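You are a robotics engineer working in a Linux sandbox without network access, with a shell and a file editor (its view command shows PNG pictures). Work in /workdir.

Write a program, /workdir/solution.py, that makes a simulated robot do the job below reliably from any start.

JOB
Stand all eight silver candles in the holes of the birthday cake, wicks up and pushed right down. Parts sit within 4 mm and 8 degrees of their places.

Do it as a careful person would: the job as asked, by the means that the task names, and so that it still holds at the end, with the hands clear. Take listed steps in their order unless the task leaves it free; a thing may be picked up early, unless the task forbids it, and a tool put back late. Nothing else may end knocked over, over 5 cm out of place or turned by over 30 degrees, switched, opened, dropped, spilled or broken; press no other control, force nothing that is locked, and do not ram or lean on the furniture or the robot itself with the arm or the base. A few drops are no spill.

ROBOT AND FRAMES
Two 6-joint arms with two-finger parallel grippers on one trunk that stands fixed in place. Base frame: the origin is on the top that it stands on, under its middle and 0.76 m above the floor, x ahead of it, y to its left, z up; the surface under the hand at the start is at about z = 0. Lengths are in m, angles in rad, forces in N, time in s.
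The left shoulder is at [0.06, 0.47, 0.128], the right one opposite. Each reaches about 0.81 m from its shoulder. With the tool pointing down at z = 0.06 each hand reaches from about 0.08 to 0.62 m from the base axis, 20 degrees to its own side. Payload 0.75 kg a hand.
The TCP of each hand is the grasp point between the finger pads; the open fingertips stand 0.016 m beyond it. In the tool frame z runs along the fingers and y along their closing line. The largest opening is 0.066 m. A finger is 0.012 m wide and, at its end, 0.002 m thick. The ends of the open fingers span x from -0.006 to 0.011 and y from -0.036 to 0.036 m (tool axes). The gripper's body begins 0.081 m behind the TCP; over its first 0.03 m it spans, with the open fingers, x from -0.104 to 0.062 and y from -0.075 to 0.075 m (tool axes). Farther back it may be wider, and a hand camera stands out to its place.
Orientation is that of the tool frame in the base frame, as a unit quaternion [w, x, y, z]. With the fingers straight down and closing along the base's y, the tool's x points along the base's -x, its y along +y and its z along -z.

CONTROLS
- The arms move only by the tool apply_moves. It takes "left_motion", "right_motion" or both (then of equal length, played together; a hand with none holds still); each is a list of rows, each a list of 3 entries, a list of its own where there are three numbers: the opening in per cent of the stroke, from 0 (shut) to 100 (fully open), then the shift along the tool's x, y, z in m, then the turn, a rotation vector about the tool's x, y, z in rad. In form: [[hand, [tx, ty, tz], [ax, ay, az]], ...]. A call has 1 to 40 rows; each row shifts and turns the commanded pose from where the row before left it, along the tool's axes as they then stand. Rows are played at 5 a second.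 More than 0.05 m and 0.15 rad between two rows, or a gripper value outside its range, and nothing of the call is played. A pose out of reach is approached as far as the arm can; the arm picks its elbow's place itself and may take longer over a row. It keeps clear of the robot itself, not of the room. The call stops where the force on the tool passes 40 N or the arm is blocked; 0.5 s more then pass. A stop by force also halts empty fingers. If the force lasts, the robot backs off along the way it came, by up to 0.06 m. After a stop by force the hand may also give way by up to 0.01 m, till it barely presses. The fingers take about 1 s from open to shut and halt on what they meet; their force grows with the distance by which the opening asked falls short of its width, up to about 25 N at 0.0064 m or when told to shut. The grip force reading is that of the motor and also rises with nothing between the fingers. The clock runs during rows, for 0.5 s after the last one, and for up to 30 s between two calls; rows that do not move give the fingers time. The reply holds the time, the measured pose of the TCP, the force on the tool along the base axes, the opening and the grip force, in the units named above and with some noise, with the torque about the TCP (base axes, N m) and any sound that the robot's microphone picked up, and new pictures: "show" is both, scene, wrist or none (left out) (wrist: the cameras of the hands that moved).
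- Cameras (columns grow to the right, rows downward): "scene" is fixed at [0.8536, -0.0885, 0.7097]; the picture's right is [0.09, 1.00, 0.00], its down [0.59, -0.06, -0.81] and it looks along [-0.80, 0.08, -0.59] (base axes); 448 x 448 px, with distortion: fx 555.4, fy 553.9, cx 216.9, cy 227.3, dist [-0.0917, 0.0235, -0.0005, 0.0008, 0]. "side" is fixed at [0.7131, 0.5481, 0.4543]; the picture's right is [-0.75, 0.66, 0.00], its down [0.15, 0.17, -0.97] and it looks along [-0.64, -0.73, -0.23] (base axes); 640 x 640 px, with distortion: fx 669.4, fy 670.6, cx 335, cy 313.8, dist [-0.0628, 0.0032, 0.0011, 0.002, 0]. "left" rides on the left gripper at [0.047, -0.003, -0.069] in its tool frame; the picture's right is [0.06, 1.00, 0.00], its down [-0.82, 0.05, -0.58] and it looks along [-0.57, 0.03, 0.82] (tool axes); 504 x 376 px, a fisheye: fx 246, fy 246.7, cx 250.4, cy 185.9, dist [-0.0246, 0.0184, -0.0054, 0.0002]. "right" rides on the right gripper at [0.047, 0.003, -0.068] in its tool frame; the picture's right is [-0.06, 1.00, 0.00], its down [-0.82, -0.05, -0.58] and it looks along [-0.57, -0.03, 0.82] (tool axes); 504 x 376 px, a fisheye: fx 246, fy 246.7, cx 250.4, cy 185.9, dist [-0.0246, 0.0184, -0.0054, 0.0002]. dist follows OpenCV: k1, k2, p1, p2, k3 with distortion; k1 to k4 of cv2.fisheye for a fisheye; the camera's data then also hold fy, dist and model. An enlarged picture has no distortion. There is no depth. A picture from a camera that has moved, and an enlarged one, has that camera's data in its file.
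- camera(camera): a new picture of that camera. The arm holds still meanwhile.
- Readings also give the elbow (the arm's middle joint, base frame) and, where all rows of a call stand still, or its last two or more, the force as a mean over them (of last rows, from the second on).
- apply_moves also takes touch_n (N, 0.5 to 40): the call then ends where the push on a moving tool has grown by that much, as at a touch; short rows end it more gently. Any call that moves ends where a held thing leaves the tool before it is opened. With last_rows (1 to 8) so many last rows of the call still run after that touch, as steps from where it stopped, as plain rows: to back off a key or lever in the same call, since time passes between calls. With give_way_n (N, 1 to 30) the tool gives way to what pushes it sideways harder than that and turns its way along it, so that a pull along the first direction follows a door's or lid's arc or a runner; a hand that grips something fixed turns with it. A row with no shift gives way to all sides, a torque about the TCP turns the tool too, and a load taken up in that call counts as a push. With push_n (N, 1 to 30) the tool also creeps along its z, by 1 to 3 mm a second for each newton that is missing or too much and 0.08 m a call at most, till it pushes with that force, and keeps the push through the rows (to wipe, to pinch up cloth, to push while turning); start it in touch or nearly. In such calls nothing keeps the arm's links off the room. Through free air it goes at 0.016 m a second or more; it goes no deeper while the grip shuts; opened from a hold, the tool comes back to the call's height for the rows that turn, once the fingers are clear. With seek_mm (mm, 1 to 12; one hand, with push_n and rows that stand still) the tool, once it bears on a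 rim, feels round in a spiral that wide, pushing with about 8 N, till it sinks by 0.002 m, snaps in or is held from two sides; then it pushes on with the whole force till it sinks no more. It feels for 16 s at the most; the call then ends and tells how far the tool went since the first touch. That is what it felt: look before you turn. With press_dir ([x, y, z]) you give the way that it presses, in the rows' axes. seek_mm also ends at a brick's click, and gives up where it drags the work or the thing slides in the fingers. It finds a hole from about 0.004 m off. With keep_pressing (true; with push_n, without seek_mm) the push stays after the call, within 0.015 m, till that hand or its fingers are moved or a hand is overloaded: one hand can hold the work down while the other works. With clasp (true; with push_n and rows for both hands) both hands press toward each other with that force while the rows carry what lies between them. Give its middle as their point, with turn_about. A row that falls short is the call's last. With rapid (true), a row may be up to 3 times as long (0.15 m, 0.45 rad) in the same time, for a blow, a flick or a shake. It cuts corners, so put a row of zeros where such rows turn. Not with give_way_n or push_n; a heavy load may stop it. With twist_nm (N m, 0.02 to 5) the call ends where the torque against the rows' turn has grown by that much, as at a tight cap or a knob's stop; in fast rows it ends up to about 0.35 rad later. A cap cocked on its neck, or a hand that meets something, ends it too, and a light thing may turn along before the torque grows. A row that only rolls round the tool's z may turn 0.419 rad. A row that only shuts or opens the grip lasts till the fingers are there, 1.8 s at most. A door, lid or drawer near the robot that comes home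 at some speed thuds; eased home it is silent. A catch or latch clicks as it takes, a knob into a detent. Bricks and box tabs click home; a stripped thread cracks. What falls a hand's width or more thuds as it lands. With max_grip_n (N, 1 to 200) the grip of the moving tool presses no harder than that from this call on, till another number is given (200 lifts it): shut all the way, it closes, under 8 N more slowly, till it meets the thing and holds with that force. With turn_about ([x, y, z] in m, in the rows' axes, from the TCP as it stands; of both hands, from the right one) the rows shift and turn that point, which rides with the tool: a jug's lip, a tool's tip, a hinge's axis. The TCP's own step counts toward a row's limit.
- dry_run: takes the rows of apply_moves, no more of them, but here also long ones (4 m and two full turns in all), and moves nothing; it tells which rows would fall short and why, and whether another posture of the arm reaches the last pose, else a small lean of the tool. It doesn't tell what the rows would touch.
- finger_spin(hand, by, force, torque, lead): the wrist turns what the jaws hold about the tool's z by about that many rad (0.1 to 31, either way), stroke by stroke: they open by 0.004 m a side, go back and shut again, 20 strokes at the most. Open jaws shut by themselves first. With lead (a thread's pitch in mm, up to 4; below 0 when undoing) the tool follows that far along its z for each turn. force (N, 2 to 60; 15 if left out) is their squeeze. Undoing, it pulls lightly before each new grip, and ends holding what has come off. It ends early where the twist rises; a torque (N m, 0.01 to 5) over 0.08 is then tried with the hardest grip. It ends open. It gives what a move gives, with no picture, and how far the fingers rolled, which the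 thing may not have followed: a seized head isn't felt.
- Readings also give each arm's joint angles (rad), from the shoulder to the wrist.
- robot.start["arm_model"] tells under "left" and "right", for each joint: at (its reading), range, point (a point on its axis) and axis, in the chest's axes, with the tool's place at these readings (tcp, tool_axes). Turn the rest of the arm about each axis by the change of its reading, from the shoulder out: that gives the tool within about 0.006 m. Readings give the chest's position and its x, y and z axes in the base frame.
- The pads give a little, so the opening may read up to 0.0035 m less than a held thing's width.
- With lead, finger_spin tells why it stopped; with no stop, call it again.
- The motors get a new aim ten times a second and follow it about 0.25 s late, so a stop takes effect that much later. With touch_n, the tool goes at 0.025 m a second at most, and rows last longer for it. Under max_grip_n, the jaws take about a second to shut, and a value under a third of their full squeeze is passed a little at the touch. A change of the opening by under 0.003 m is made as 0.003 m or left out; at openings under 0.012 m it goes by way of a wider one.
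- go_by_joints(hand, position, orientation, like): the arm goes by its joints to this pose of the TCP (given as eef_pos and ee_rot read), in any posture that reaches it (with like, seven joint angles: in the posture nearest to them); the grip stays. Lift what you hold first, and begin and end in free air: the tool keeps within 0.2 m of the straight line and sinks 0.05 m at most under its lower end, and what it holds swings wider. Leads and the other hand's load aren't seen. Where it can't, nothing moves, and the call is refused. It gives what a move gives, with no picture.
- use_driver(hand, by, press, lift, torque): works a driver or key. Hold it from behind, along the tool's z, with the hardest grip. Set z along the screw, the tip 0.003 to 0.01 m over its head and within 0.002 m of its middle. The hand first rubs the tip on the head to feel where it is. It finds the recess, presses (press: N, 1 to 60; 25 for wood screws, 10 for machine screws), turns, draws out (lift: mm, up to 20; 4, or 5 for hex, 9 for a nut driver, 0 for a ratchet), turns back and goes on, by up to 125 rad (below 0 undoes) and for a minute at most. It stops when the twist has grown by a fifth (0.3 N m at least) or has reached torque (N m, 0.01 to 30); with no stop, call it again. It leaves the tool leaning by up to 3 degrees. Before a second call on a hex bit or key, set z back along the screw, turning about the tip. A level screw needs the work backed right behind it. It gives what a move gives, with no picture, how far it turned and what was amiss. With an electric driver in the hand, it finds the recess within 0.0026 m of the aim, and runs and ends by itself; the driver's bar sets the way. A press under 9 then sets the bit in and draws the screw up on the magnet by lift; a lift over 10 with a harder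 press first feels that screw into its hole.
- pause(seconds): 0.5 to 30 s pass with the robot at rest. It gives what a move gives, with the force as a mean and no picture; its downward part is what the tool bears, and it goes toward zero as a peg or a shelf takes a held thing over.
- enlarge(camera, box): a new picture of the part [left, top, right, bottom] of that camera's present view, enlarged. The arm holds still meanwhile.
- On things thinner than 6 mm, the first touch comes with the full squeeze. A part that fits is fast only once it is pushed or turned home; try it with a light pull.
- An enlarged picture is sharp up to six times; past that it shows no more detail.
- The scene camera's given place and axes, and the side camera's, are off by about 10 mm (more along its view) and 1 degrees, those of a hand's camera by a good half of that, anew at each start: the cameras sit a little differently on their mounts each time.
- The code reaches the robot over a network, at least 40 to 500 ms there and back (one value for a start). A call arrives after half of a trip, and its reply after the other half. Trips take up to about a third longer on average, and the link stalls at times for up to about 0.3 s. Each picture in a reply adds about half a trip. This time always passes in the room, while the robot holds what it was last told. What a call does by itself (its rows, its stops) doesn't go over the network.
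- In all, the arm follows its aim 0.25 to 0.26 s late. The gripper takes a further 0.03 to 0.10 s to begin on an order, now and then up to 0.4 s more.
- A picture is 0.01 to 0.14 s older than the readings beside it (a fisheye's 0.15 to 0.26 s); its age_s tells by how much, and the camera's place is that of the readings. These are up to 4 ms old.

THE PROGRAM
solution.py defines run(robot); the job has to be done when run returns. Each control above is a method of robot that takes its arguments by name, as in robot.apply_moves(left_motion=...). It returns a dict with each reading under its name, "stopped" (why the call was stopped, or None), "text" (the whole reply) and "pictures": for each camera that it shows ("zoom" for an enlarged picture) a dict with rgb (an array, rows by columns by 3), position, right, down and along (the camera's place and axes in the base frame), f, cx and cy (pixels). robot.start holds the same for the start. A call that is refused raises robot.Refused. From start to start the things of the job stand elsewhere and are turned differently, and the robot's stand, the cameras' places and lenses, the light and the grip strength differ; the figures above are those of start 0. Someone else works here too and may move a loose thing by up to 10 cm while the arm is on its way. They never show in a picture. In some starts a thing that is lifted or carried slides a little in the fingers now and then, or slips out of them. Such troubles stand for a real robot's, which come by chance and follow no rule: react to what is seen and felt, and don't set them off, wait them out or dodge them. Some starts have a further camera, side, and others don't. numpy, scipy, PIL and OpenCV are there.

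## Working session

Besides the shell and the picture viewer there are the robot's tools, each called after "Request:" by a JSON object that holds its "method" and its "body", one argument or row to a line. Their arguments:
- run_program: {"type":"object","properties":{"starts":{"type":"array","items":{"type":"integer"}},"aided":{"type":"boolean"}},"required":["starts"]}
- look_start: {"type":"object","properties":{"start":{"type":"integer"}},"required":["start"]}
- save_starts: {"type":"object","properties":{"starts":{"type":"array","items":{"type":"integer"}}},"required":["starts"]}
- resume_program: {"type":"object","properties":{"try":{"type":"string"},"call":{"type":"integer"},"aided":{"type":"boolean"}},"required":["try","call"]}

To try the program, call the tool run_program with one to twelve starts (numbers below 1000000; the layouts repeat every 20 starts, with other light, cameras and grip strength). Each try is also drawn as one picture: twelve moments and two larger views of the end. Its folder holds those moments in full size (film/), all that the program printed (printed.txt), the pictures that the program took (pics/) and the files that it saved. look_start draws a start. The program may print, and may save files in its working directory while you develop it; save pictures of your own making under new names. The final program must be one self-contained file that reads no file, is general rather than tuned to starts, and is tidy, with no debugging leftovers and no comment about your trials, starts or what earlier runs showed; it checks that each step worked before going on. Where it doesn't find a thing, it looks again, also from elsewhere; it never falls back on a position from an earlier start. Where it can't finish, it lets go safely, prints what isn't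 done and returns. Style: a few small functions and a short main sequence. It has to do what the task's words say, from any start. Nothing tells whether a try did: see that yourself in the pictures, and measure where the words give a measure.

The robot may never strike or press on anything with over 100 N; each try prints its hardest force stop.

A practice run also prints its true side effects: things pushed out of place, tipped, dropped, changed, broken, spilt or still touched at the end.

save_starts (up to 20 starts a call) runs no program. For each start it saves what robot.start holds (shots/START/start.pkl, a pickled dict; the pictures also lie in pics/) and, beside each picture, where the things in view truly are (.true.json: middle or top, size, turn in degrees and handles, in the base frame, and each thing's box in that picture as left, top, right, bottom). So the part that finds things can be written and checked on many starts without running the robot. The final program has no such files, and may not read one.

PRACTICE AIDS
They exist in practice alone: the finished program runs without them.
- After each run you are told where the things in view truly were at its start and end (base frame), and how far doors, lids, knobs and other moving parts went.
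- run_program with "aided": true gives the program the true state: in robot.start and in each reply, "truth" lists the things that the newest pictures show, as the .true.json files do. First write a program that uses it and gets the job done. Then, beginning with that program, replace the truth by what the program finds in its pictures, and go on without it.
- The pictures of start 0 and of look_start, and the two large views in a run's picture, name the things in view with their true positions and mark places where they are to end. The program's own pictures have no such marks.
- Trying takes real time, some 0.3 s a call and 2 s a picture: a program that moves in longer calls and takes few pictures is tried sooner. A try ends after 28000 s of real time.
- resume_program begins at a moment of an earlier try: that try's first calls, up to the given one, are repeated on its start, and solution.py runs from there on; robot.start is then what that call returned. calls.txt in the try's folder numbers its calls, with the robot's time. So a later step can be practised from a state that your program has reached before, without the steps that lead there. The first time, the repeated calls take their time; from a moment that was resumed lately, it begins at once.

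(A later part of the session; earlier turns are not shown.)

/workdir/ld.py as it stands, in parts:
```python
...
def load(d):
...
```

```bash
cd /workdir && cat > t32.py <<'E'
import pickle,glob,sys,numpy as np
np.set_printoptions(precision=1,suppress=True,linewidth=250)
H=np.array([.0492,-.0682,.191,1]); h=np.radians(112); Rm=np.array([[np.cos(h),np.sin(h),0],[-np.sin(h),np.cos(h),0],[0,0,1]])
f=lambda v:'('+' '.join('%.1f'%x for x in v)+')'
for d in sorted(glob.glob('runs/%s*'%sys.argv[1])):
    L=pickle.load(open(d+'/log.pkl','rb')); out=d[5:]
    for t,v,kw in L:
        if t=='hole': out+='\n'
        if t=='way': w=kw['angles'][0]
        if t=='stage' and len(sys.argv)>2: out+=' %s%s'%(f(kw['at']*1e3),'+'*kw['k'])
        if t=='dip' and not kw['first']: out+=' DIP %.1f %s'%(kw['depth'],f(Rm[:2]@kw['miss']*1e3))+('\n     ' if np.linalg.norm(kw['miss'])>.0018 else '')
        if t=='measure': out+=' g'+f(Rm@kw['gap']*1e3)
        if t=='track':
            s=Rm@(kw['step']@H-H)[:3]*1e3
            if kw['side']=='right': out+=' | %.0f%s'%(kw['score'],f(s))
            elif np.abs(s).max()>.6: out+=' CAKE'+f(s)
    print(out.rstrip())
E
python t32.py 038
```

```text
038_start37
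 | 2(0.0 0.3 -0.1) g(-0.6 -0.1 0.5) | 4(1.4 -2.5 -0.6) g(1.2 0.1 -1.0) | 7(0.7 -1.3 0.5) g(2.2 0.8 -1.0) DIP 8.5 (0.3 0.8)
 | 3(-0.1 -1.1 -1.0) g(-2.2 -0.3 2.7) | 2(0.2 -2.8 -0.7) g(-0.9 0.2 -1.2) CAKE(-0.1 -0.1 -2.5) | 1(-1.4 0.4 0.2) g(-6.6 0.2 -1.9) DIP 4.3 (-8.3 -2.4)
      CAKE(0.0 0.0 2.5) | 1(0.3 0.3 0.9) g(-5.9 0.4 4.4) | 1(-0.8 0.4 -0.4) g(-1.8 0.2 -0.4) CAKE(0.0 -0.1 -1.7) | 1(-1.3 -0.5 0.3) g(-3.0 -0.1 -10.5)
038_start39
 | 3(0.1 0.0 0.7) g(-2.7 0.5 -2.1) | 4(0.7 -0.7 1.2) g(0.5 0.0 1.2) | 9(1.0 -0.3 0.6) g(1.4 -0.6 -1.5) DIP 5.8 (-0.5 -0.0)
 | 2(1.3 -0.1 0.3) g(-3.2 -0.1 0.6) | 5(2.5 -0.3 1.3) g(1.5 -0.8 -0.1) | 8(0.5 -0.3 0.7) g(0.4 0.0 -2.2) DIP 7.7 (-0.4 -0.5)
 | 1(0.4 0.5 -0.3) g(-1.6 0.5 2.8) | 5(1.8 -0.1 0.8) g(0.8 -0.5 -1.8) CAKE(-0.1 -0.0 -2.2) | 7(1.1 -0.9 0.9) g(-5.1 -0.1 2.1) DIP 0.2 (-5.3 -0.5)
      CAKE(-0.0 -0.1 2.1) | 3(1.6 -0.2 0.4) g(-7.9 -0.7 0.4) | 3(2.7 -0.6 1.1) g(-0.1 -0.5 3.3) | 6(0.5 -0.5 0.4) g(-1.1 0.8 -1.9) DIP 5.2 (-0.1 1.2)
 | 0(-0.5 -0.4 -1.5) g(-0.6 0.4 -0.9) | 3(2.1 -0.6 1.1) g(-1.9 -0.5 -1.3) | 5(2.7 -0.8 1.3) g(1.3 -0.3 4.5) DIP 1.0 (-0.8 -0.1) | 6(0.9 -0.4 0.6) g(0.3 -0.0 -1.0) DIP 5.0 (-0.6 -0.2)
 | 0(-0.6 -1.5 -0.4) g(0.6 0.5 -2.8) | 3(1.4 -1.0 1.5) g(-1.7 -0.4 -1.5) | 1(2.2 0.3 -1.2) g(-1.3 0.1 -3.1) DIP 5.9 (-1.6 -1.4)
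      | 0(0.0 -0.0 0.0) g(-1.6 -0.3 1.1) | 1(1.3 1.1 1.3) g(-1.3 0.1 -0.2) CAKE(-0.1 0.1 -4.5) | 1(0.8 -0.3 -0.7) g(-2.0 -0.2 -5.1) DIP 3.8 (-5.4 -1.5)
      CAKE(-0.0 -0.1 4.5) | 0(0.0 -0.0 0.0) g(-4.6 -1.1 -0.6)
038_start40
 CAKE(0.5 -0.1 -0.7) | 3(-0.1 -0.4 -0.5) g(0.5 0.8 -0.4) | 9(-0.3 -0.7 -1.2) g(-1.1 -0.2 1.0) | 10(-0.7 -0.9 -0.3) g(0.8 0.1 -0.7) DIP 6.8 (-0.3 0.1)
 | 4(-0.2 -0.8 -1.3) g(-1.0 -0.1 0.4) | 10(-0.2 -1.5 -0.7) g(0.8 -0.1 -0.5) CAKE(0.0 0.2 -3.0) | 11(0.2 -1.6 -0.6) g(-5.1 0.4 3.3) DIP -1.5 (-6.7 0.3)
      CAKE(0.0 0.0 2.9) | 6(-0.2 -1.2 -1.6) g(-2.3 0.3 -0.5) | 8(0.1 -0.8 -0.6) g(-0.8 -0.7 0.2) | 9(-0.2 -1.1 -0.7) g(0.2 0.2 -0.5) DIP 4.5 (-0.2 0.1)
 | 3(0.2 -1.0 -1.1) g(-0.6 0.3 0.9) | 9(0.4 -2.2 -2.4) g(0.9 0.1 -0.4) CAKE(-0.1 -0.0 -3.8) | 9(-0.6 -1.2 -0.2) g(-4.6 -0.6 3.5) DIP -3.5 (-5.7 -0.7)
      CAKE(0.1 -0.1 3.8) | 4(0.6 -0.8 -1.7) g(-0.3 0.4 -1.4) | 8(-0.4 -1.1 -0.8) g(-0.3 -0.4 -0.8) | 6(-0.1 -1.0 -1.0) g(-0.3 -0.4 2.7) DIP 3.7 (-0.4 0.4)
 | 4(-0.3 -1.1 -1.0) g(0.8 -0.1 -1.6) | 8(-0.1 -1.1 -1.0) g(0.2 -0.2 -1.3) CAKE(-0.0 -0.1 -4.0) | 8(-0.0 -1.3 -0.8) g(-2.5 -0.1 1.0) DIP -0.5 (-3.9 0.6)
      CAKE(0.1 -0.0 4.0) | 4(0.1 -0.8 -2.1) g(-1.7 0.0 1.3) | 7(0.3 -1.4 0.4) g(0.4 -0.2 -1.0) | 6(0.2 -0.9 -1.3) g(0.2 -0.2 0.8) DIP 3.3 (-0.4 0.4)
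 | 4(-0.1 -1.2 -1.5) g(-0.3 -0.0 0.7) | 6(0.2 -1.2 -0.8) g(-0.6 -0.4 0.9) | 5(0.0 -0.9 -0.9) g(-0.0 -0.1 0.0) DIP 3.7 (-0.4 -0.3)
 | 4(0.1 -1.0 -1.2) g(0.6 0.0 -0.6) | 8(-0.3 -1.0 -0.5) g(-0.5 -0.5 -1.4) | 6(0.2 -1.1 -1.1) g(0.1 0.0 1.3) DIP 1.9 (-0.3 -0.1) | 6(0.1 -1.3 -0.7) g(0.0 -0.0 -0.3) DIP 4.2 (-0.5 0.3)
 | 3(0.4 -1.2 -1.4) g(-0.8 0.2 0.1) | 6(0.6 -2.7 -2.1) g(1.2 -0.2 -1.1) | 6(-0.1 -1.0 -1.0) g(-0.4 -0.3 2.2) DIP 2.1 (-0.4 0.3) | 6(0.5 -0.7 -0.8) g(0.2 0.0 0.5) DIP 3.2 (-0.5 0.2) | 7(-0.3 -1.2 -1.2)
038_start41
 | 2(0.1 0.5 -0.1) g(0.6 -0.2 2.3) | 6(0.3 0.4 -0.2) g(1.1 0.0 -0.3) | 10(-0.4 1.2 0.2) g(2.6 1.1 0.6) DIP 5.1 (0.2 1.0)
 | 3(0.0 0.9 -0.2) g(0.2 0.1 1.1) | 6(-0.5 1.5 -0.8) g(-0.9 -0.5 -2.9) CAKE(0.0 -0.1 -2.8) | 9(-0.7 0.6 0.3) g(-4.5 0.0 1.4) DIP 1.2 (-5.9 -0.3)
      CAKE(0.0 0.1 2.8) | 4(-0.9 0.5 -1.0) g(-3.7 -0.5 1.8) | 4(0.1 1.2 -1.1) g(0.0 0.1 -1.0) | 9(-0.9 0.1 0.5) g(1.2 -0.1 -2.6) DIP 9.4 (-0.2 0.7)
 | 1(-0.1 -0.0 1.4) g(-1.2 0.2 3.5) | 4(-0.5 1.1 -0.9) g(0.1 -0.2 -0.7) | 8(-0.9 0.9 -0.6) g(1.3 1.0 -2.0) DIP 5.0 (0.2 0.7)
 | 2(-0.1 0.5 -0.7) g(-1.1 -0.1 2.7) | 7(-0.6 1.0 0.1) g(0.1 0.6 -2.5) CAKE(-0.1 -0.1 -2.2) | 8(-0.7 0.7 -0.4) g(-4.0 -0.7 2.1) DIP -0.9 (-5.0 -0.9)
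      CAKE(-0.0 -0.0 2.3) | 3(-0.4 0.4 -0.9) g(-1.0 0.4 1.3) | 5(-0.7 0.7 -0.9) g(-1.2 -0.8 -1.9) | 8(-0.0 0.6 -0.2) g(0.9 0.1 3.0) DIP 1.7 (-0.4 0.2) | 8(-0.5 0.5 -0.1) g(0.5 0.1 0.3) DIP 2.6 (-0.4 0.1)
 | 2(0.1 0.3 -0.2) g(2.0 0.0 -2.1) | 4(-0.4 1.3 -0.1) g(-0.9 -0.4 -0.0) CAKE(0.1 -0.1 -3.8) | 8(-0.6 0.8 0.4) g(-5.1 -0.2 1.9) DIP -1.7 (-5.9 -0.3)
      CAKE(-0.2 -0.0 3.9) | 2(-0.9 0.8 -1.7) g(-0.8 0.4 1.2) | 4(-1.2 1.2 -1.2) g(-1.5 -0.6 -1.6) | 6(-0.5 0.8 -0.4) g(0.4 0.0 0.1) DIP 3.4 (-0.3 0.3)
 | 1(0.1 0.3 -0.3) g(0.8 0.6 -0.2) | 3(-0.7 1.1 -0.3) g(-0.2 0.1 -1.0) CAKE(-0.1 -0.0 -1.1) | 6(-0.3 0.8 -0.4) g(-2.1 -0.2 0.7) DIP -0.5 (-2.8 -0.7)
      CAKE(0.0 0.0 1.1) | 2(-0.1 0.7 -0.3) g(0.7 0.0 0.7) | 3(-2.2 0.1 0.2) g(-1.7 -0.2 0.4) CAKE(-0.1 -0.1 -6.7) | 5(0.9 2.1 -0.2) g(0.4 -0.0 0.2) DIP -2.3 (-3.5 -1.4)
      CAKE(-0.0 0.0 6.7) | 3(-1.5 0.3 0.4) g(1.0 -0.0 -0.0) | 3(-1.8 1.0 -0.0) g(-1.7 -0.5 -0.3) | 5(-0.5 1.5 -0.4) g(3.1 1.2 -3.7) DIP 7.1 (0.8 0.6)
 | 0(0.0 0.0 0.0) g(-1.5 -0.1 6.1) | 4(-1.2 1.2 -0.5) g(-0.8 -0.5 -0.7) | 6(1.1 1.6 -0.5) g(2.7 0.6 -3.9) DIP 8.9 (-0.1 0.4) | 8(-0.2 0.4 0.5)
```

```bash
cd /workdir && python t32.py 038_start4 s | sed 's/| [0-9]*([^)]*)//g' | cut -c1-330
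```

```text
038_start40
 CAKE(0.5 -0.1 -0.7)  g(0.5 0.8 -0.4) (-1.0 -0.4 0.3) (-0.6 -1.1 1.5)+ (-0.0 -0.4 -4.8)  g(-1.1 -0.2 1.0) (0.4 0.1 -2.0) (0.4 0.1 0.6) (-0.2 -0.1 0.4) (1.6 0.1 0.9) (0.5 0.1 -2.0)  g(0.8 0.1 -0.7) DIP 6.8 (-0.3 0.1)
  g(-1.0 -0.1 0.4) (1.1 0.7 -0.1) (-0.2 0.0 0.2) (-0.6 -0.2 0.3)  g(0.8 -0.1 -0.5) (-0.0 -0.0 -0.3) (0.7 -0.4 2.5) (-0.1 0.2 -1.2)+ (-0.2 -0.5 0.3)++ (-1.7 -0.5 -0.7) CAKE(0.0 0.2 -3.0)  g(-5.1 0.4 3.3) DIP -1.5 (-6.7 0.3)
      CAKE(0.0 0.0 2.9)  g(-2.3 0.3 -0.5) (0.5 -0.1 -4.0) (0.0 0.2 -0.3) (-0.3 -0.5 2.1)  g(-0.8 -0.7 0.2) (-0.1 -0.6 2.1) (-0.7 0.4 -0.7) (-0.9 0.4 -0.2) (1.9 0.6 -1.4) (0.8 -0.4 0.6)+  g(0.2 0.2 -0.5) DIP 4.5 (-0.2 0.1)
  g(-0.6 0.3 0.9) (0.2 -0.6 0.9) (-0.1 -0.6 -2.1) (0.0 0.5 -4.6)  g(0.9 0.1 -0.4) (0.7 0.2 -2.2) (-0.1 0.1 -1.1) (-0.5 -0.3 0.4) (-0.8 -0.4 -1.2)++ (-1.7 -0.3 0.7) CAKE(-0.1 -0.0 -3.8)  g(-4.6 -0.6 3.5) DIP -3.5 (-5.7 -0.7)
      CAKE(0.1 -0.1 3.8)  g(-0.3 0.4 -1.4) (0.4 -0.1 1.1) (-0.3 -0.7 2.5) (-0.8 -0.1 -0.1)  g(-0.3 -0.4 -0.8) (-0.3 -0.1 0.9) (-1.7 0.3 1.1) (-0.6 -0.3 -4.3) (2.6 1.2 -4.2) (1.4 0.6 -2.6)  g(-0.3 -0.4 2.7) DIP 3.7 (-0.4 0.4)
  g(0.8 -0.1 -1.6) (0.7 0.5 0.3) (0.2 0.1 0.3) (-0.2 0.2 1.2)  g(0.2 -0.2 -1.3) (-0.2 -0.2 1.4) (0.1 -0.3 0.1) (-0.7 0.3 -0.7) (-0.4 0.9 0.6) (-1.5 0.6 -0.7) CAKE(-0.0 -0.1 -4.0)  g(-2.5 -0.1 1.0) DIP -0.5 (-3.9 0.6)
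      CAKE(0.1 -0.0 4.0)  g(-1.7 0.0 1.3) (1.2 1.1 0.2) (0.3 -0.7 2.0) (0.8 -0.1 1.5)  g(0.4 -0.2 -1.0) (1.1 0.4 -2.1) (0.6 0.2 -0.5) (0.3 -0.2 0.4) (1.6 0.3 0.0) (1.0 0.3 -0.1)+  g(0.2 -0.2 0.8) DIP 3.3 (-0.4 0.4)
  g(-0.3 -0.0 0.7) (0.6 -0.4 -1.7) (-0.2 0.0 0.5) (0.2 0.3 -4.0)  g(-0.6 -0.4 0.9) (-0.3 0.3 -2.4) (-0.2 0.4 0.2) (-0.7 0.0 1.0) (1.2 0.4 0.8)+ (1.3 -0.5 0.5)  g(-0.0 -0.1 0.0) DIP 3.7 (-0.4 -0.3)
  g(0.6 0.0 -0.6) (-1.0 -1.0 1.9)+ (0.3 -0.5 0.9)++ (-0.4 -0.4 -0.8)  g(-0.5 -0.5 -1.4) (-0.5 -0.5 -1.1) (0.3 -0.1 0.9) (-0.6 0.3 -1.5) (1.4 0.3 -0.6) (0.7 -0.1 0.8)  g(0.1 0.0 1.3) DIP 1.9 (-0.3 -0.1) (0.8 0.4 0.4)  g(0.0 -0.0 -0.3) DIP 4.2 (-0.5 0.3)
  g(-0.8 0.2 0.1) (-0.2 -0.6 -2.6) (-0.0 0.2 -2.6) (-0.4 -0.1 -0.0)  g(1.2 -0.2 -1.1) (0.0 0.0 1.0) (-0.7 -0.1 2.4) (-1.1 -0.5 0.7) (1.9 -0.2 0.4) (1.2 0.0 -0.3)+  g(-0.4 -0.3 2.2) DIP 2.1 (-0.4 0.3) (1.2 0.7 0.5)  g(0.2 0.0 0.5) DIP 3.2 (-0.5 0.2) 
038_start41
  g(0.6 -0.2 2.3) (0.5 -1.0 1.9) (-1.1 -1.1 -1.3) (0.4 -0.4 -1.1)  g(1.1 0.0 -0.3) (0.6 -0.8 1.6) (-0.6 -0.4 -1.2) (-0.2 -0.0 0.1) (2.2 0.3 -1.1) (-0.7 0.2 -1.7)+  g(2.6 1.1 0.6) DIP 5.1 (0.2 1.0)
  g(0.2 0.1 1.1) (-0.6 -0.7 0.4) (-0.0 -0.7 1.9) (0.2 -0.9 1.5)  g(-0.9 -0.5 -2.9) (-0.9 -0.2 -0.9) (-0.3 0.1 1.1) (-0.3 -0.6 -0.1) (-0.5 -0.1 0.2) (-1.9 -0.6 -1.7) CAKE(0.0 -0.1 -2.8)  g(-4.5 0.0 1.4) DIP 1.2 (-5.9 -0.3)
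      CAKE(0.0 0.1 2.8)  g(-3.7 -0.5 1.8) (0.2 -0.3 -7.0) (0.2 0.3 -1.7) (0.6 0.3 2.8)  g(0.0 0.1 -1.0) (0.1 -0.6 0.8) (0.4 -0.1 1.0) (-0.0 -0.4 -0.9)+ (1.3 0.3 0.1) (0.5 0.2 -2.0)  g(1.2 -0.1 -2.6) DIP 9.4 (-0.2 0.7)
  g(-1.2 0.2 3.5) (-0.7 -1.3 -1.1) (0.0 -0.7 1.2) (-0.4 -0.6 -1.7)  g(0.1 -0.2 -0.7) (-0.5 -0.6 0.4) (-0.3 -0.6 -1.3) (-0.7 0.3 0.0) (1.5 -0.3 -0.2)+ (0.1 0.3 0.6)+  g(1.3 1.0 -2.0) DIP 5.0 (0.2 0.7)
  g(-1.1 -0.1 2.7) (-1.0 -1.0 -0.9) (-0.3 -0.6 -0.3) (-0.0 -0.3 -4.2)+  g(0.1 0.6 -2.5) (0.2 0.3 -6.1) (0.2 0.3 -3.5) (0.1 0.1 -0.9) (-0.5 0.2 0.3)+ (-1.8 -0.4 0.4) CAKE(-0.1 -0.1 -2.2)  g(-4.0 -0.7 2.1) DIP -0.9 (-5.0 -0.9)
      CAKE(-0.0 -0.0 2.3)  g(-1.0 0.4 1.3) (0.1 0.0 -0.9) (-0.3 0.1 -3.3) (-0.3 -0.1 -0.6)  g(-1.2 -0.8 -1.9) (0.3 0.2 0.2) (-0.8 0.2 -0.7) (0.0 -0.4 0.8)+ (1.7 0.3 0.2) (0.2 0.0 -0.7)  g(0.9 0.1 3.0) DIP 1.7 (-0.4 0.2) (0.1 -0.2 0.8)  g(0.5 0.1 0.3) DIP 2.6 (-0.4 0.1)
  g(2.0 0.0 -2.1) (-0.8 -0.1 0.1)+ (0.2 0.1 1.4) (-0.1 -0.6 -1.1)  g(-0.9 -0.4 -0.0) (-0.5 -0.4 2.9) (-1.1 0.5 1.5) (-0.8 -0.2 0.2) (-1.1 -0.2 0.4)++ (-1.6 -0.3 0.7) CAKE(0.1 -0.1 -3.8)  g(-5.1 -0.2 1.9) DIP -1.7 (-5.9 -0.3)
      CAKE(-0.2 -0.0 3.9)  g(-0.8 0.4 1.2) (0.7 0.5 -4.1) (0.5 -0.1 0.1) (-0.1 -0.5 0.0)  g(-1.5 -0.6 -1.6) (-0.8 0.2 0.1) (0.5 0.5 -0.5) (-0.7 0.2 -1.3)+ (1.7 0.4 0.9) (0.6 0.5 0.4)  g(0.4 0.0 0.1) DIP 3.4 (-0.3 0.3)
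  g(0.8 0.6 -0.2) (-0.8 -0.8 0.6) (-0.1 -0.9 0.7) (-1.1 -0.4 -0.7)  g(-0.2 0.1 -1.0) (-0.6 0.1 -1.1) (0.4 -0.1 0.5) (-0.8 -0.4 1.7)++ (0.4 -0.4 -0.4) (-0.2 -0.5 2.7)++ CAKE(-0.1 -0.0 -1.1)  g(-2.1 -0.2 0.7) DIP -0.5 (-2.8 -0.7)
      CAKE(0.0 0.0 1.1)  g(0.7 0.0 0.7) (1.0 0.7 -8.4) (0.0 -0.5 -3.7) (-0.1 -0.3 -0.6)  g(-1.7 -0.2 0.4) (0.3 0.5 0.3) (-0.0 0.1 1.1) (-0.6 -0.6 0.7) (-1.6 -0.6 -2.2)++ (-2.8 -0.0 -1.5) CAKE(-0.1 -0.1 -6.7)  g(0.4 -0.0 0.2) DIP -2.3 (-3.5 -1.4)
      CAKE(-0.0 0.0 6.7)  g(1.0 -0.0 -0.0) (0.6 -0.1 -4.7) (0.7 0.5 -0.3) (0.3 -0.6 0.5)  g(-1.7 -0.5 -0.3) (-0.4 -0.2 -0.7) (1.3 -0.1 1.8) (0.4 -0.3 0.5)+ (1.4 0.2 -1.3) (-0.4 -0.0 0.5)  g(3.1 1.2 -3.7) DIP 7.1 (0.8 0.6)
  g(-1.5 -0.1 6.1) (-1.3 0.3 2.1) (-0.4 0.1 2.3) (-0.1 -0.9 -1.6)  g(-0.8 -0.5 -0.7) (-0.2 -0.6 -1.4) (-0.6 0.3 -0.1) (-0.5 -0.2 -0.2)+ (2.4 1.3 0.4) (1.0 0.6 -1.6)  g(2.7 0.6 -3.9) DIP 8.9 (-0.1 0.4) 
```

```bash
cd /workdir && wc -l s1.py s2.py s3.py s4.py base.py flow*.py solution.py && cat s1.py
```

```text
  306 s1.py
  184 s2.py
  120 s3.py
  327 s4.py
   16 base.py
   25 flow.py
   25 flow_H.py
   23 flow_full.py
    7 flow_plain.py
    5 flow_run.py
    3 solution.py
 1041 total
import cv2
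import numpy as np
from numpy.linalg import inv, norm
from scipy import ndimage
from scipy.optimize import least_squares
from scipy.spatial import cKDTree
from scipy.spatial.transform import Rotation

X, Y, Z = np.eye(3)

# The cake's shape, in mm from the point on the table under its middle: sugar pearls (x, y, radius), holes, wire picks.
SUGAR = np.array([
    (-52.3, -91.4, 1.9), (-30.6, -100.2, 1.7), (-25.4, -87.3, 2.4), (-28.7, -99.6, 2.0), (-19.9, -89.7, 3.4),
    (-19.5, -98.4, 2.8), (-6.6, -100.1, 2.9), (-6.7, -103.2, 1.9), (-5.1, -94.4, 2.3), (6.9, -99.7, 1.8),
    (17.1, -93.8, 3.2), (21.0, -91.7, 2.2), (30.3, -96.9, 2.5), (28.9, -92.3, 3.4), (42.9, -89.5, 3.4),
    (41.0, -80.8, 2.6), (53.5, -88.4, 3.0), (62.4, -77.4, 3.3), (57.9, -67.8, 3.1), (63.9, -61.9, 1.9),
    (67.6, -64.1, 2.0), (80.4, -51.5, 1.8), (94.4, -28.2, 2.9), (98.0, -18.7, 3.4), (94.8, 28.1, 1.9),
    (82.4, 29.5, 3.3), (86.9, 46.6, 1.7), (82.2, 49.2, 2.9), (79.3, 63.7, 3.2), (68.2, 60.2, 3.2),
    (70.0, 62.8, 2.5), (52.8, 73.4, 1.9), (48.9, 75.5, 1.8), (39.6, 84.6, 2.5), (34.2, 82.8, 2.2),
    (37.0, 93.6, 1.6), (23.8, 96.3, 1.7), (21.7, 99.6, 2.3), (12.3, 98.9, 2.0), (8.2, 87.9, 3.2), (7.5, 90.0, 3.2),
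    (-4.5, 89.4, 3.0), (-6.8, 100.6, 1.6), (-13.4, 98.1, 2.2), (-12.9, 90.3, 2.9), (-17.7, 96.9, 2.5),
    (-21.4, 87.2, 3.2), (-37.7, 87.1, 2.8)]) / 1000
PEARLS, PEARL_RADII = SUGAR * [1, 1, 0] + 0.19285 * Z, SUGAR[:, 2]
HOLES = np.array([(49.2, -68.2, 191), (0, 80.2, 191), (0.9, -80.4, 191), (-41.8, 67.9, 191), (-41.6, -0.3, 191),
                  (-41.5, -68.2, 191), (-73.8, 34.6, 191), (-73.5, -35.4, 191)]) / 1000
WIRES = [[(24.4, v - 3, z) for v, z in ((-12, 191), (-18, 235), (-33, 271), (-47, 293), (-62, 309), (-88, 320), (-102, 317), (-113, 302), (-117, 286), (-117, 250))],
         [(24.4, v - 3, z) for v, z in ((26, 191), (32, 235), (47, 265), (70, 292), (94, 307), (120, 307), (131, 302), (139, 282), (139, 241))],
         [(u, 1, z) for u, z in ((57, 191), (60, 240), (68, 290), (83, 330), (98, 340), (113, 335), (121, 310), (121, 275))]]
LENGTH, RADIUS, RACK_FLOOR, RACK_TOP, DEPTH, GRIP = 0.1198, 0.00275, 0.008, 0.032, 0.026, 0.063
RING, PITCH = 0.22, 0.042


def unit(v):
    return v / np.maximum(norm(v, axis=-1, keepdims=True), 1e-12)


def rot(v):
    return cv2.Rodrigues(np.asarray(v, float))[0]


def rotvec(R):
    return Rotation.from_matrix(R).as_rotvec()


def pose(position, R=np.eye(3)):
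    T = np.eye(4)
    T[:3, :3], T[:3, 3] = R, position
    return T


def apply(T, points):
    return np.asarray(points) @ T[:3, :3].T + T[:3, 3]


def level(angle):
    return np.stack([np.cos(angle), np.sin(angle), 0 * angle], -1)


def bearing(v):
    return np.arctan2(v[..., 1], v[..., 0])


def attitude(heading, tilt):
    """Tool axes for fingers that lean out of the vertical by tilt and point along heading."""
    return rot(heading * Z) @ rot((np.pi - tilt) * Y)


def shifted(T, by):
    return pose(T[:3, 3] + by, T[:3, :3])


def line(*corners, gap=0.01):
    """Poses along straight lines from each of some poses to the next."""
    path = []
    for A, B in zip(corners, corners[1:]):
        shift, turn = (B - A)[:3, 3], rotvec(B[:3, :3] @ A[:3, :3].T)
        n = int(max(norm(shift), 0.15 * norm(turn)) / gap) + 1
        path += [pose(A[:3, 3] + k * shift, rot(k * turn) @ A[:3, :3]) for k in np.arange(1, n + 1) / n]
    return path


def dots(corners, gap=0.005):
    return np.vstack([np.linspace(a, b, int(norm(b - a) / gap) + 2) for a, b in zip(corners, corners[1:])])


class View:
    """A hand camera's picture together with the camera's pose T."""

    def __init__(self, picture):
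        self.rgb = picture["rgb"]
        self.light = np.sqrt(self.rgb.astype(np.float32) / 255)
        self.f = np.array([picture["f"], picture.get("fy", picture["f"])])
        self.c = np.array([picture["cx"], picture["cy"]])
        self.lens = [*picture["dist"][::-1], 1] if picture.get("model") == "fisheye" else None
        axes = np.array([picture["right"], picture["down"], picture["along"]]).T
        self.T = pose(picture["position"], rot(rotvec(axes)))

    def project(self, points):
        d = apply(inv(self.T), points)
        if self.lens is None:
            return d[..., :2] / np.maximum(d[..., 2:], 1e-4) * self.f + self.c
        angle = np.arctan2(norm(d[..., :2], axis=-1), d[..., 2])[..., None]
        return unit(d[..., :2]) * angle * np.polyval(self.lens, angle ** 2) * self.f + self.c

    def rays(self, pixels):
        m = (pixels - self.c) / self.f
        if self.lens is None:
            return unit(np.c_[m, np.ones(len(m))])
        angle = size = norm(m, axis=1, keepdims=True)
        for _ in range(5):
            angle = size / np.polyval(self.lens, angle ** 2)
        return np.c_[unit(m) * np.sin(angle), np.cos(angle)]

    def sample(self, points):
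        uv = self.project(points).astype(np.float32)
        return cv2.remap(self.light, uv, None, cv2.INTER_LINEAR, borderValue=[np.nan] * 3)


def white_spots(view):
    """Directions and angular radii of the small round white things in a picture."""
    grey = view.light.min(2)
    scales = np.geomspace(1, 12, 10)
    S = np.array([-s * s * cv2.Laplacian(cv2.GaussianBlur(grey, (0, 0), s), cv2.CV_32F) for s in scales])
    k, y, x = np.nonzero(((S == ndimage.maximum_filter(S, 3)) & (S > 0.08))[:-1, 3:-3, 3:-3])
    n = np.array([[S[k, y + 3 + i, x + 3 + j] for j in (-1, 0, 1)] for i in (-1, 0, 1)])
    gx, gy = (n[1, 2] - n[1, 0]) / 2, (n[2, 1] - n[0, 1]) / 2
    xx, yy = n[1, 2] + n[1, 0] - 2 * n[1, 1], n[2, 1] + n[0, 1] - 2 * n[1, 1]
    xy = (n[2, 2] + n[0, 0] - n[2, 0] - n[0, 2]) / 4
    det = xx * yy - xy * xy
    ok = det > 0.19 * (xx + yy) ** 2
    pixels = np.c_[x, y][ok] + 3 - np.c_[yy * gx - xy * gy, xx * gy - xy * gx][ok] / det[ok, None]
    rays = view.rays(pixels)
    return rays, norm(view.rays(pixels + [1, 0]) - rays, axis=1) * scales[k[ok]] * 1.414


def match_pearls(rays, sizes, guess, trust):
    """Fit a camera's pose in the cake's frame to the middles of the sugar pearls; gives a score and the pose."""
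    tree, T = cKDTree(rays), guess
    prior = np.diag([(0.0003 * 0.25 / trust) ** 2] * 3 + [(0.0003 / trust) ** 2] * 3) / 0.2 ** 2
    for slack in (5, 5, 4, 3, 2.5, 2, 1.5, 1.2, 1, 1):
        d = apply(inv(T), PEARLS)
        far, e = norm(d, axis=1), unit(d)
        gap, j = tree.query(e)
        gap, own = gap * far * 1000, cKDTree(e)
        ok = (gap < slack) & (own.query(rays[j])[1] == np.arange(len(e)))
        ok &= np.abs(np.log(sizes[j] * far / PEARL_RADII)) < 0.6
        if slack < 2:
            ok &= own.query(e, 2)[0][:, 1] * far > 1.6 * PEARL_RADII
        if ok.sum() < 5:
            return 0, guess
        e, w = e[ok], np.repeat(1 / (1 + (2.5 * gap[ok] / slack) ** 2), 3)
        turn, shift = -np.cross(np.eye(3), e[:, None]), (np.eye(3) - e[..., None] * e[:, None]) / far[ok, None, None]
        J = np.concatenate([turn, shift], 2).reshape(-1, 6)
        back = inv(T) @ guess
        x = np.linalg.solve(J.T * w @ J + prior,
                            J.T * w @ (e - rays[j[ok]]).ravel() + prior @ np.r_[rotvec(back[:3, :3]), back[:3, 3]])
        T = T @ pose(x[3:], rot(x[:3]))
    return np.exp(-(gap[ok] / 0.4) ** 2 / 2).sum(), T


def fit_pearls(view, trust):
    """Refine a view's pose in the cake's frame on the rims of the pearls; gives how many whole rims agree."""
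    guess, swell, angles = view.T, 0.0, np.radians(np.linspace(-30, 210, 16))[:, None]
    prior = np.diag([(0.00015 / trust) ** 2] * 3 + [(0.0006 / trust) ** 2] * 3 + [4])
    for slack in np.geomspace(0.0024, 0.0006, 14):
        sight, radii = PEARLS - view.T[:3, 3], PEARL_RADII + swell
        across = unit(np.cross(sight, Z))
        outward = np.cos(angles) * across[:, None] + np.sin(angles) * np.cross(across, unit(sight))[:, None]
        beside = unit(sight[:, None] + (radii[:, None, None] + 0.0006) * outward)
        i, k = np.nonzero((norm(beside[:, :, None] - unit(sight), axis=-1) * norm(sight, axis=1) > radii + 0.0002).all(2))
        outward, steps = outward[i, k], np.linspace(-1, 1, 21) * (slack + 0.0004)
        white = np.nan_to_num(view.sample(PEARLS[i, None] + (radii[i, None] + steps)[..., None] * outward[:, None]).min(2), nan=-1)
        drop, inside = np.maximum(-np.diff(white), 0) ** 3 + 1e-12, white[:, :8].max(1)
        gap = drop @ (steps[1:] + steps[:-1]) / 2 / drop.sum(1)
        w = np.clip((inside - white[:, -8:].min(1) - 0.12) / 0.15, 0, 1) * (white.min(1) >= 0) * (inside > 0.55)
        w = w / (1 + (3 * gap / slack) ** 2)
        J = np.c_[np.cross(outward, sight[i]), -outward, np.ones(len(i))]
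        back = np.r_[rotvec(guess[:3, :3] @ view.T[:3, :3].T), (guess - view.T)[:3, 3], -swell]
        x = np.linalg.solve(J.T * w @ J + prior, J.T * w @ gap + prior @ back)
        view.T, swell = pose(view.T[:3, 3] + x[3:6], rot(x[:3]) @ view.T[:3, :3]), swell + x[6]
    return w[np.abs(gap) < 0.0003].sum() / len(angles)


def refit(view, starts, trust):
    """Fit a view's pose to the pearls' middles and then to their rims, from each of some starts; gives the best score."""
    spots, fits = white_spots(view), []
    for start in starts:
        view.T = match_pearls(*spots, start, trust)[1]
        fits.append((fit_pearls(view, trust), view.T))
    score, view.T = max(fits, key=lambda fit: fit[0])
    return score


def find_cake(view):
    """Search a picture for the pattern of pearls; gives a match score and the camera's pose in the cake's frame."""
    rays, sizes = white_spots(view)
    d, height = rays @ view.T[:3, :3].T, view.T[2, 3] - PEARLS[:, 2].mean()
    far = height / np.maximum(-d[:, 2], 1e-3)
    spots = (d @ [1, 1j, 0] * far)[(far * sizes > 0.001) & (far * sizes < 0.005) & (far < 0.5)]
    if len(spots) < 8:
        return 0, view.T
    def cell(z):
        return tuple(np.clip(part * 1000 + 500.5, 0, 999).astype(int) for part in (z.real, z.imag))
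    empty = np.ones((1000, 1000), np.uint8)
    empty[cell(spots)] = 0
    near = np.exp(-(cv2.distanceTransform(empty, cv2.DIST_L2, 3) / 3) ** 2) + 0.1
    near = np.maximum(np.log(near / cv2.blur(near, (25, 25))), -0.3)
    pearls, (i, j), guesses = PEARLS @ [1, 1j, 0], np.nonzero(~np.eye(len(spots), dtype=bool)), []
    pairs = np.random.default_rng(0).choice(pearls, (150, 2))
    for a, b in pairs[np.abs(pairs[:, 0] - pairs[:, 1]) > 0.07][:60]:
        scale = (spots[i] - spots[j]) / (a - b)
        ok = np.abs(np.log(np.abs(scale) + 1e-9)) < 0.2
        scale, centre = scale[ok], spots[i[ok]] - scale[ok] * a
        votes = near[cell(scale[:, None] * pearls + centre[:, None])].sum(1)
        guesses += [(votes[k], scale[k], -centre[k] / scale[k]) for k in np.argsort(-votes)[:2]]
    fits = [match_pearls(rays, sizes, pose([at.real, at.imag, view.T[2, 3] - height + height / abs(scale)],
                                         rot(-np.angle(scale) * Z) @ view.T[:3, :3]), 0.03)
            for _, scale, at in sorted(guesses, key=lambda g: -g[0])[:25]]
    return max(fits, key=lambda fit: fit[0], default=(0, view.T))


def greyness(view, spots):
    """How clearly an upright candle shows at each spot of the table, as a grey line against the wood."""
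    centres = spots[:, None] + np.arange(0.036, 0.12, 0.007)[:, None] * Z
    sight = centres - view.T[:3, 3]
    side = unit(np.cross(Z, sight)) * (RADIUS + 1.5 * norm(sight, axis=-1, keepdims=True) / view.f[0])
    left, middle, right = (c[..., 2] / (c.sum(-1) + 0.1) for c in (view.sample(centres + k * side) for k in (-1, 0, 1)))
    return np.clip(np.nan_to_num(middle - np.maximum(left, right)) / 0.03, -0.3, 1).mean(1)


def find_row(views, count):
    """The best fitting row of upright candles, from right to left, and the score of each."""
    cell, corner = 0.0015, np.array([0.02, -0.36, 0])
    grid = corner + cell * np.stack([*np.mgrid[:270, :480], np.zeros((270, 480))], -1)
    votes = ndimage.gaussian_filter(sum(np.array([greyness(view, line) for line in grid]) for view in views), 0.6)
    fits = []
    for angle in np.radians(np.arange(40, 140, 0.4)):
        steps = np.rint(np.outer(np.arange(count) * PITCH / cell, level(angle)[:2])).astype(int)
        total = sum(np.roll(votes, -step, (0, 1)) for step in steps)
        first = np.unravel_index(total.argmax(), total.shape)
        fits.append((total.max(), angle, first, votes[tuple(((first + steps) % votes.shape).T)]))
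    _, angle, first, scores = max(fits, key=lambda fit: fit[0])
    return grid[first] + np.outer(np.arange(count) * PITCH, level(angle)), scores


def outline(view, centres, axis, radius=RADIUS):
    """How clearly both edges of a rod show at each of a grid of centres, whose first index runs along the rod."""
    sight = centres - view.T[:3, 3]
    side, pixel = unit(np.cross(axis, sight)), np.maximum(0.7 * norm(sight, axis=-1, keepdims=True) / view.f[0], 0.0002)
    edges = []
    for r in (-radius, radius):
        step = view.sample(centres + (r + pixel) * side) - view.sample(centres + (r - pixel) * side)
        edges.append(norm(ndimage.uniform_filter1d(np.nan_to_num(step), 5, axis=0), axis=-1))
    left, right = (edge / (edge + 0.08) for edge in edges)
    return np.sqrt(left * right)


def trace(view, foot, axis, span, slack):
    """Find a candle near a guessed line: the side direction, the sideways gaps at both ends of span, and a score."""
    side = unit(np.cross(axis, foot - view.T[:3, 3]))
    along, beside = np.arange(*span, 0.001), np.linspace(-slack, slack, 61)
    shown = outline(view, foot + along[:, None, None] * axis + beside[:, None] * side, axis)
    ends = np.mgrid[:61, :61]
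    scores = shown[np.arange(len(along))[:, None, None], np.linspace(*ends, len(along)).round().astype(int)].mean(0)
    best = np.unravel_index(scores.argmax(), scores.shape)
    return side, beside[list(best)], scores.max()


def measure(views, slacks, candle, span):
    """Refine a candle's pose on some views, searching so far to its sides in each; gives it and the weakest score."""
    foot, axis = candle[:3, 3], candle[:3, 2]
    for share in (1, 0.3, 0.1):
        sides, gaps, scores = zip(*(trace(view, foot, axis, span, share * slack) for view, slack in zip(views, slacks)))
        low, high = foot + np.outer(span, axis) + np.linalg.lstsq(np.array(sides), np.array(gaps), rcond=0.1)[0].T
        axis = unit(high - low)
        foot = low - span[0] * axis
    return pose(foot, rot(np.cross(candle[:3, 2], axis)) @ candle[:3, :3]), min(scores)


def find_foot(views, candle, reach):
    """How far a candle's lower end lies above its expected place on the candle's line."""
    foot, axis = candle[:3, 3], candle[:3, 2]
    along, arc, score = np.arange(-reach - 0.008, reach + 0.008, 0.0002)[:, None, None], np.linspace(-0.9, 0.9, 7)[:, None], 0
    for view in views:
        side = unit(np.cross(axis, foot - view.T[:3, 3]))
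        rim = foot + along * axis + 0.0023 * (np.sin(arc) * side + np.cos(arc) * np.cross(axis, side))
        step = np.nan_to_num(view.sample(rim + 0.0005 * axis) - view.sample(rim - 0.0005 * axis)).mean(1)
        end = np.maximum(step @ [-0.5, 0.3, 1], 0) + 0.3 * norm(step, axis=1)
        flanks = np.correlate(outline(view, foot + along * axis, axis)[:, 0], np.sign(np.arange(-40, 41)) / 40)
        score = score + (end / (end + 0.08))[40:-40] + 2 * flanks
    return along[40 + score.argmax(), 0, 0]


def find_top(view, candle, reach=0.022, sideways=0.0015):
    """How far a candle's wax tip lies beyond its expected place on the candle's line, and how well its shape matches."""
    foot, axis = candle[:3, 3], candle[:3, 2]
    along, beside = np.arange(-reach - 0.012, reach + 0.012, 0.00025), np.linspace(-0.005, 0.005, 41)
    width = np.interp(np.linspace(-12, 12, 97), [-7, 0, 0.3, 9, 9.3], [2.75, 1, 0.5, 0.5, -1]) / 1000
    side, shape, match = unit(np.cross(axis, foot - view.T[:3, 3])), np.float32(np.abs(beside[5:-5]) < width[:, None]), 0
    for shift in np.arange(-sideways, sideways + 0.001, 0.0015):
        strip = view.sample(foot + (LENGTH + along[:, None, None]) * axis + (shift + beside[:, None]) * side)
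        contrast = np.nan_to_num(np.minimum(*(norm(strip - strip[:, None, k], axis=-1) for k in (1, -2))))
        match = np.maximum(match, cv2.matchTemplate(contrast / (contrast + 0.05), shape, cv2.TM_CCOEFF_NORMED).max(1))
    return along[48 + match.argmax()], match.max()
```

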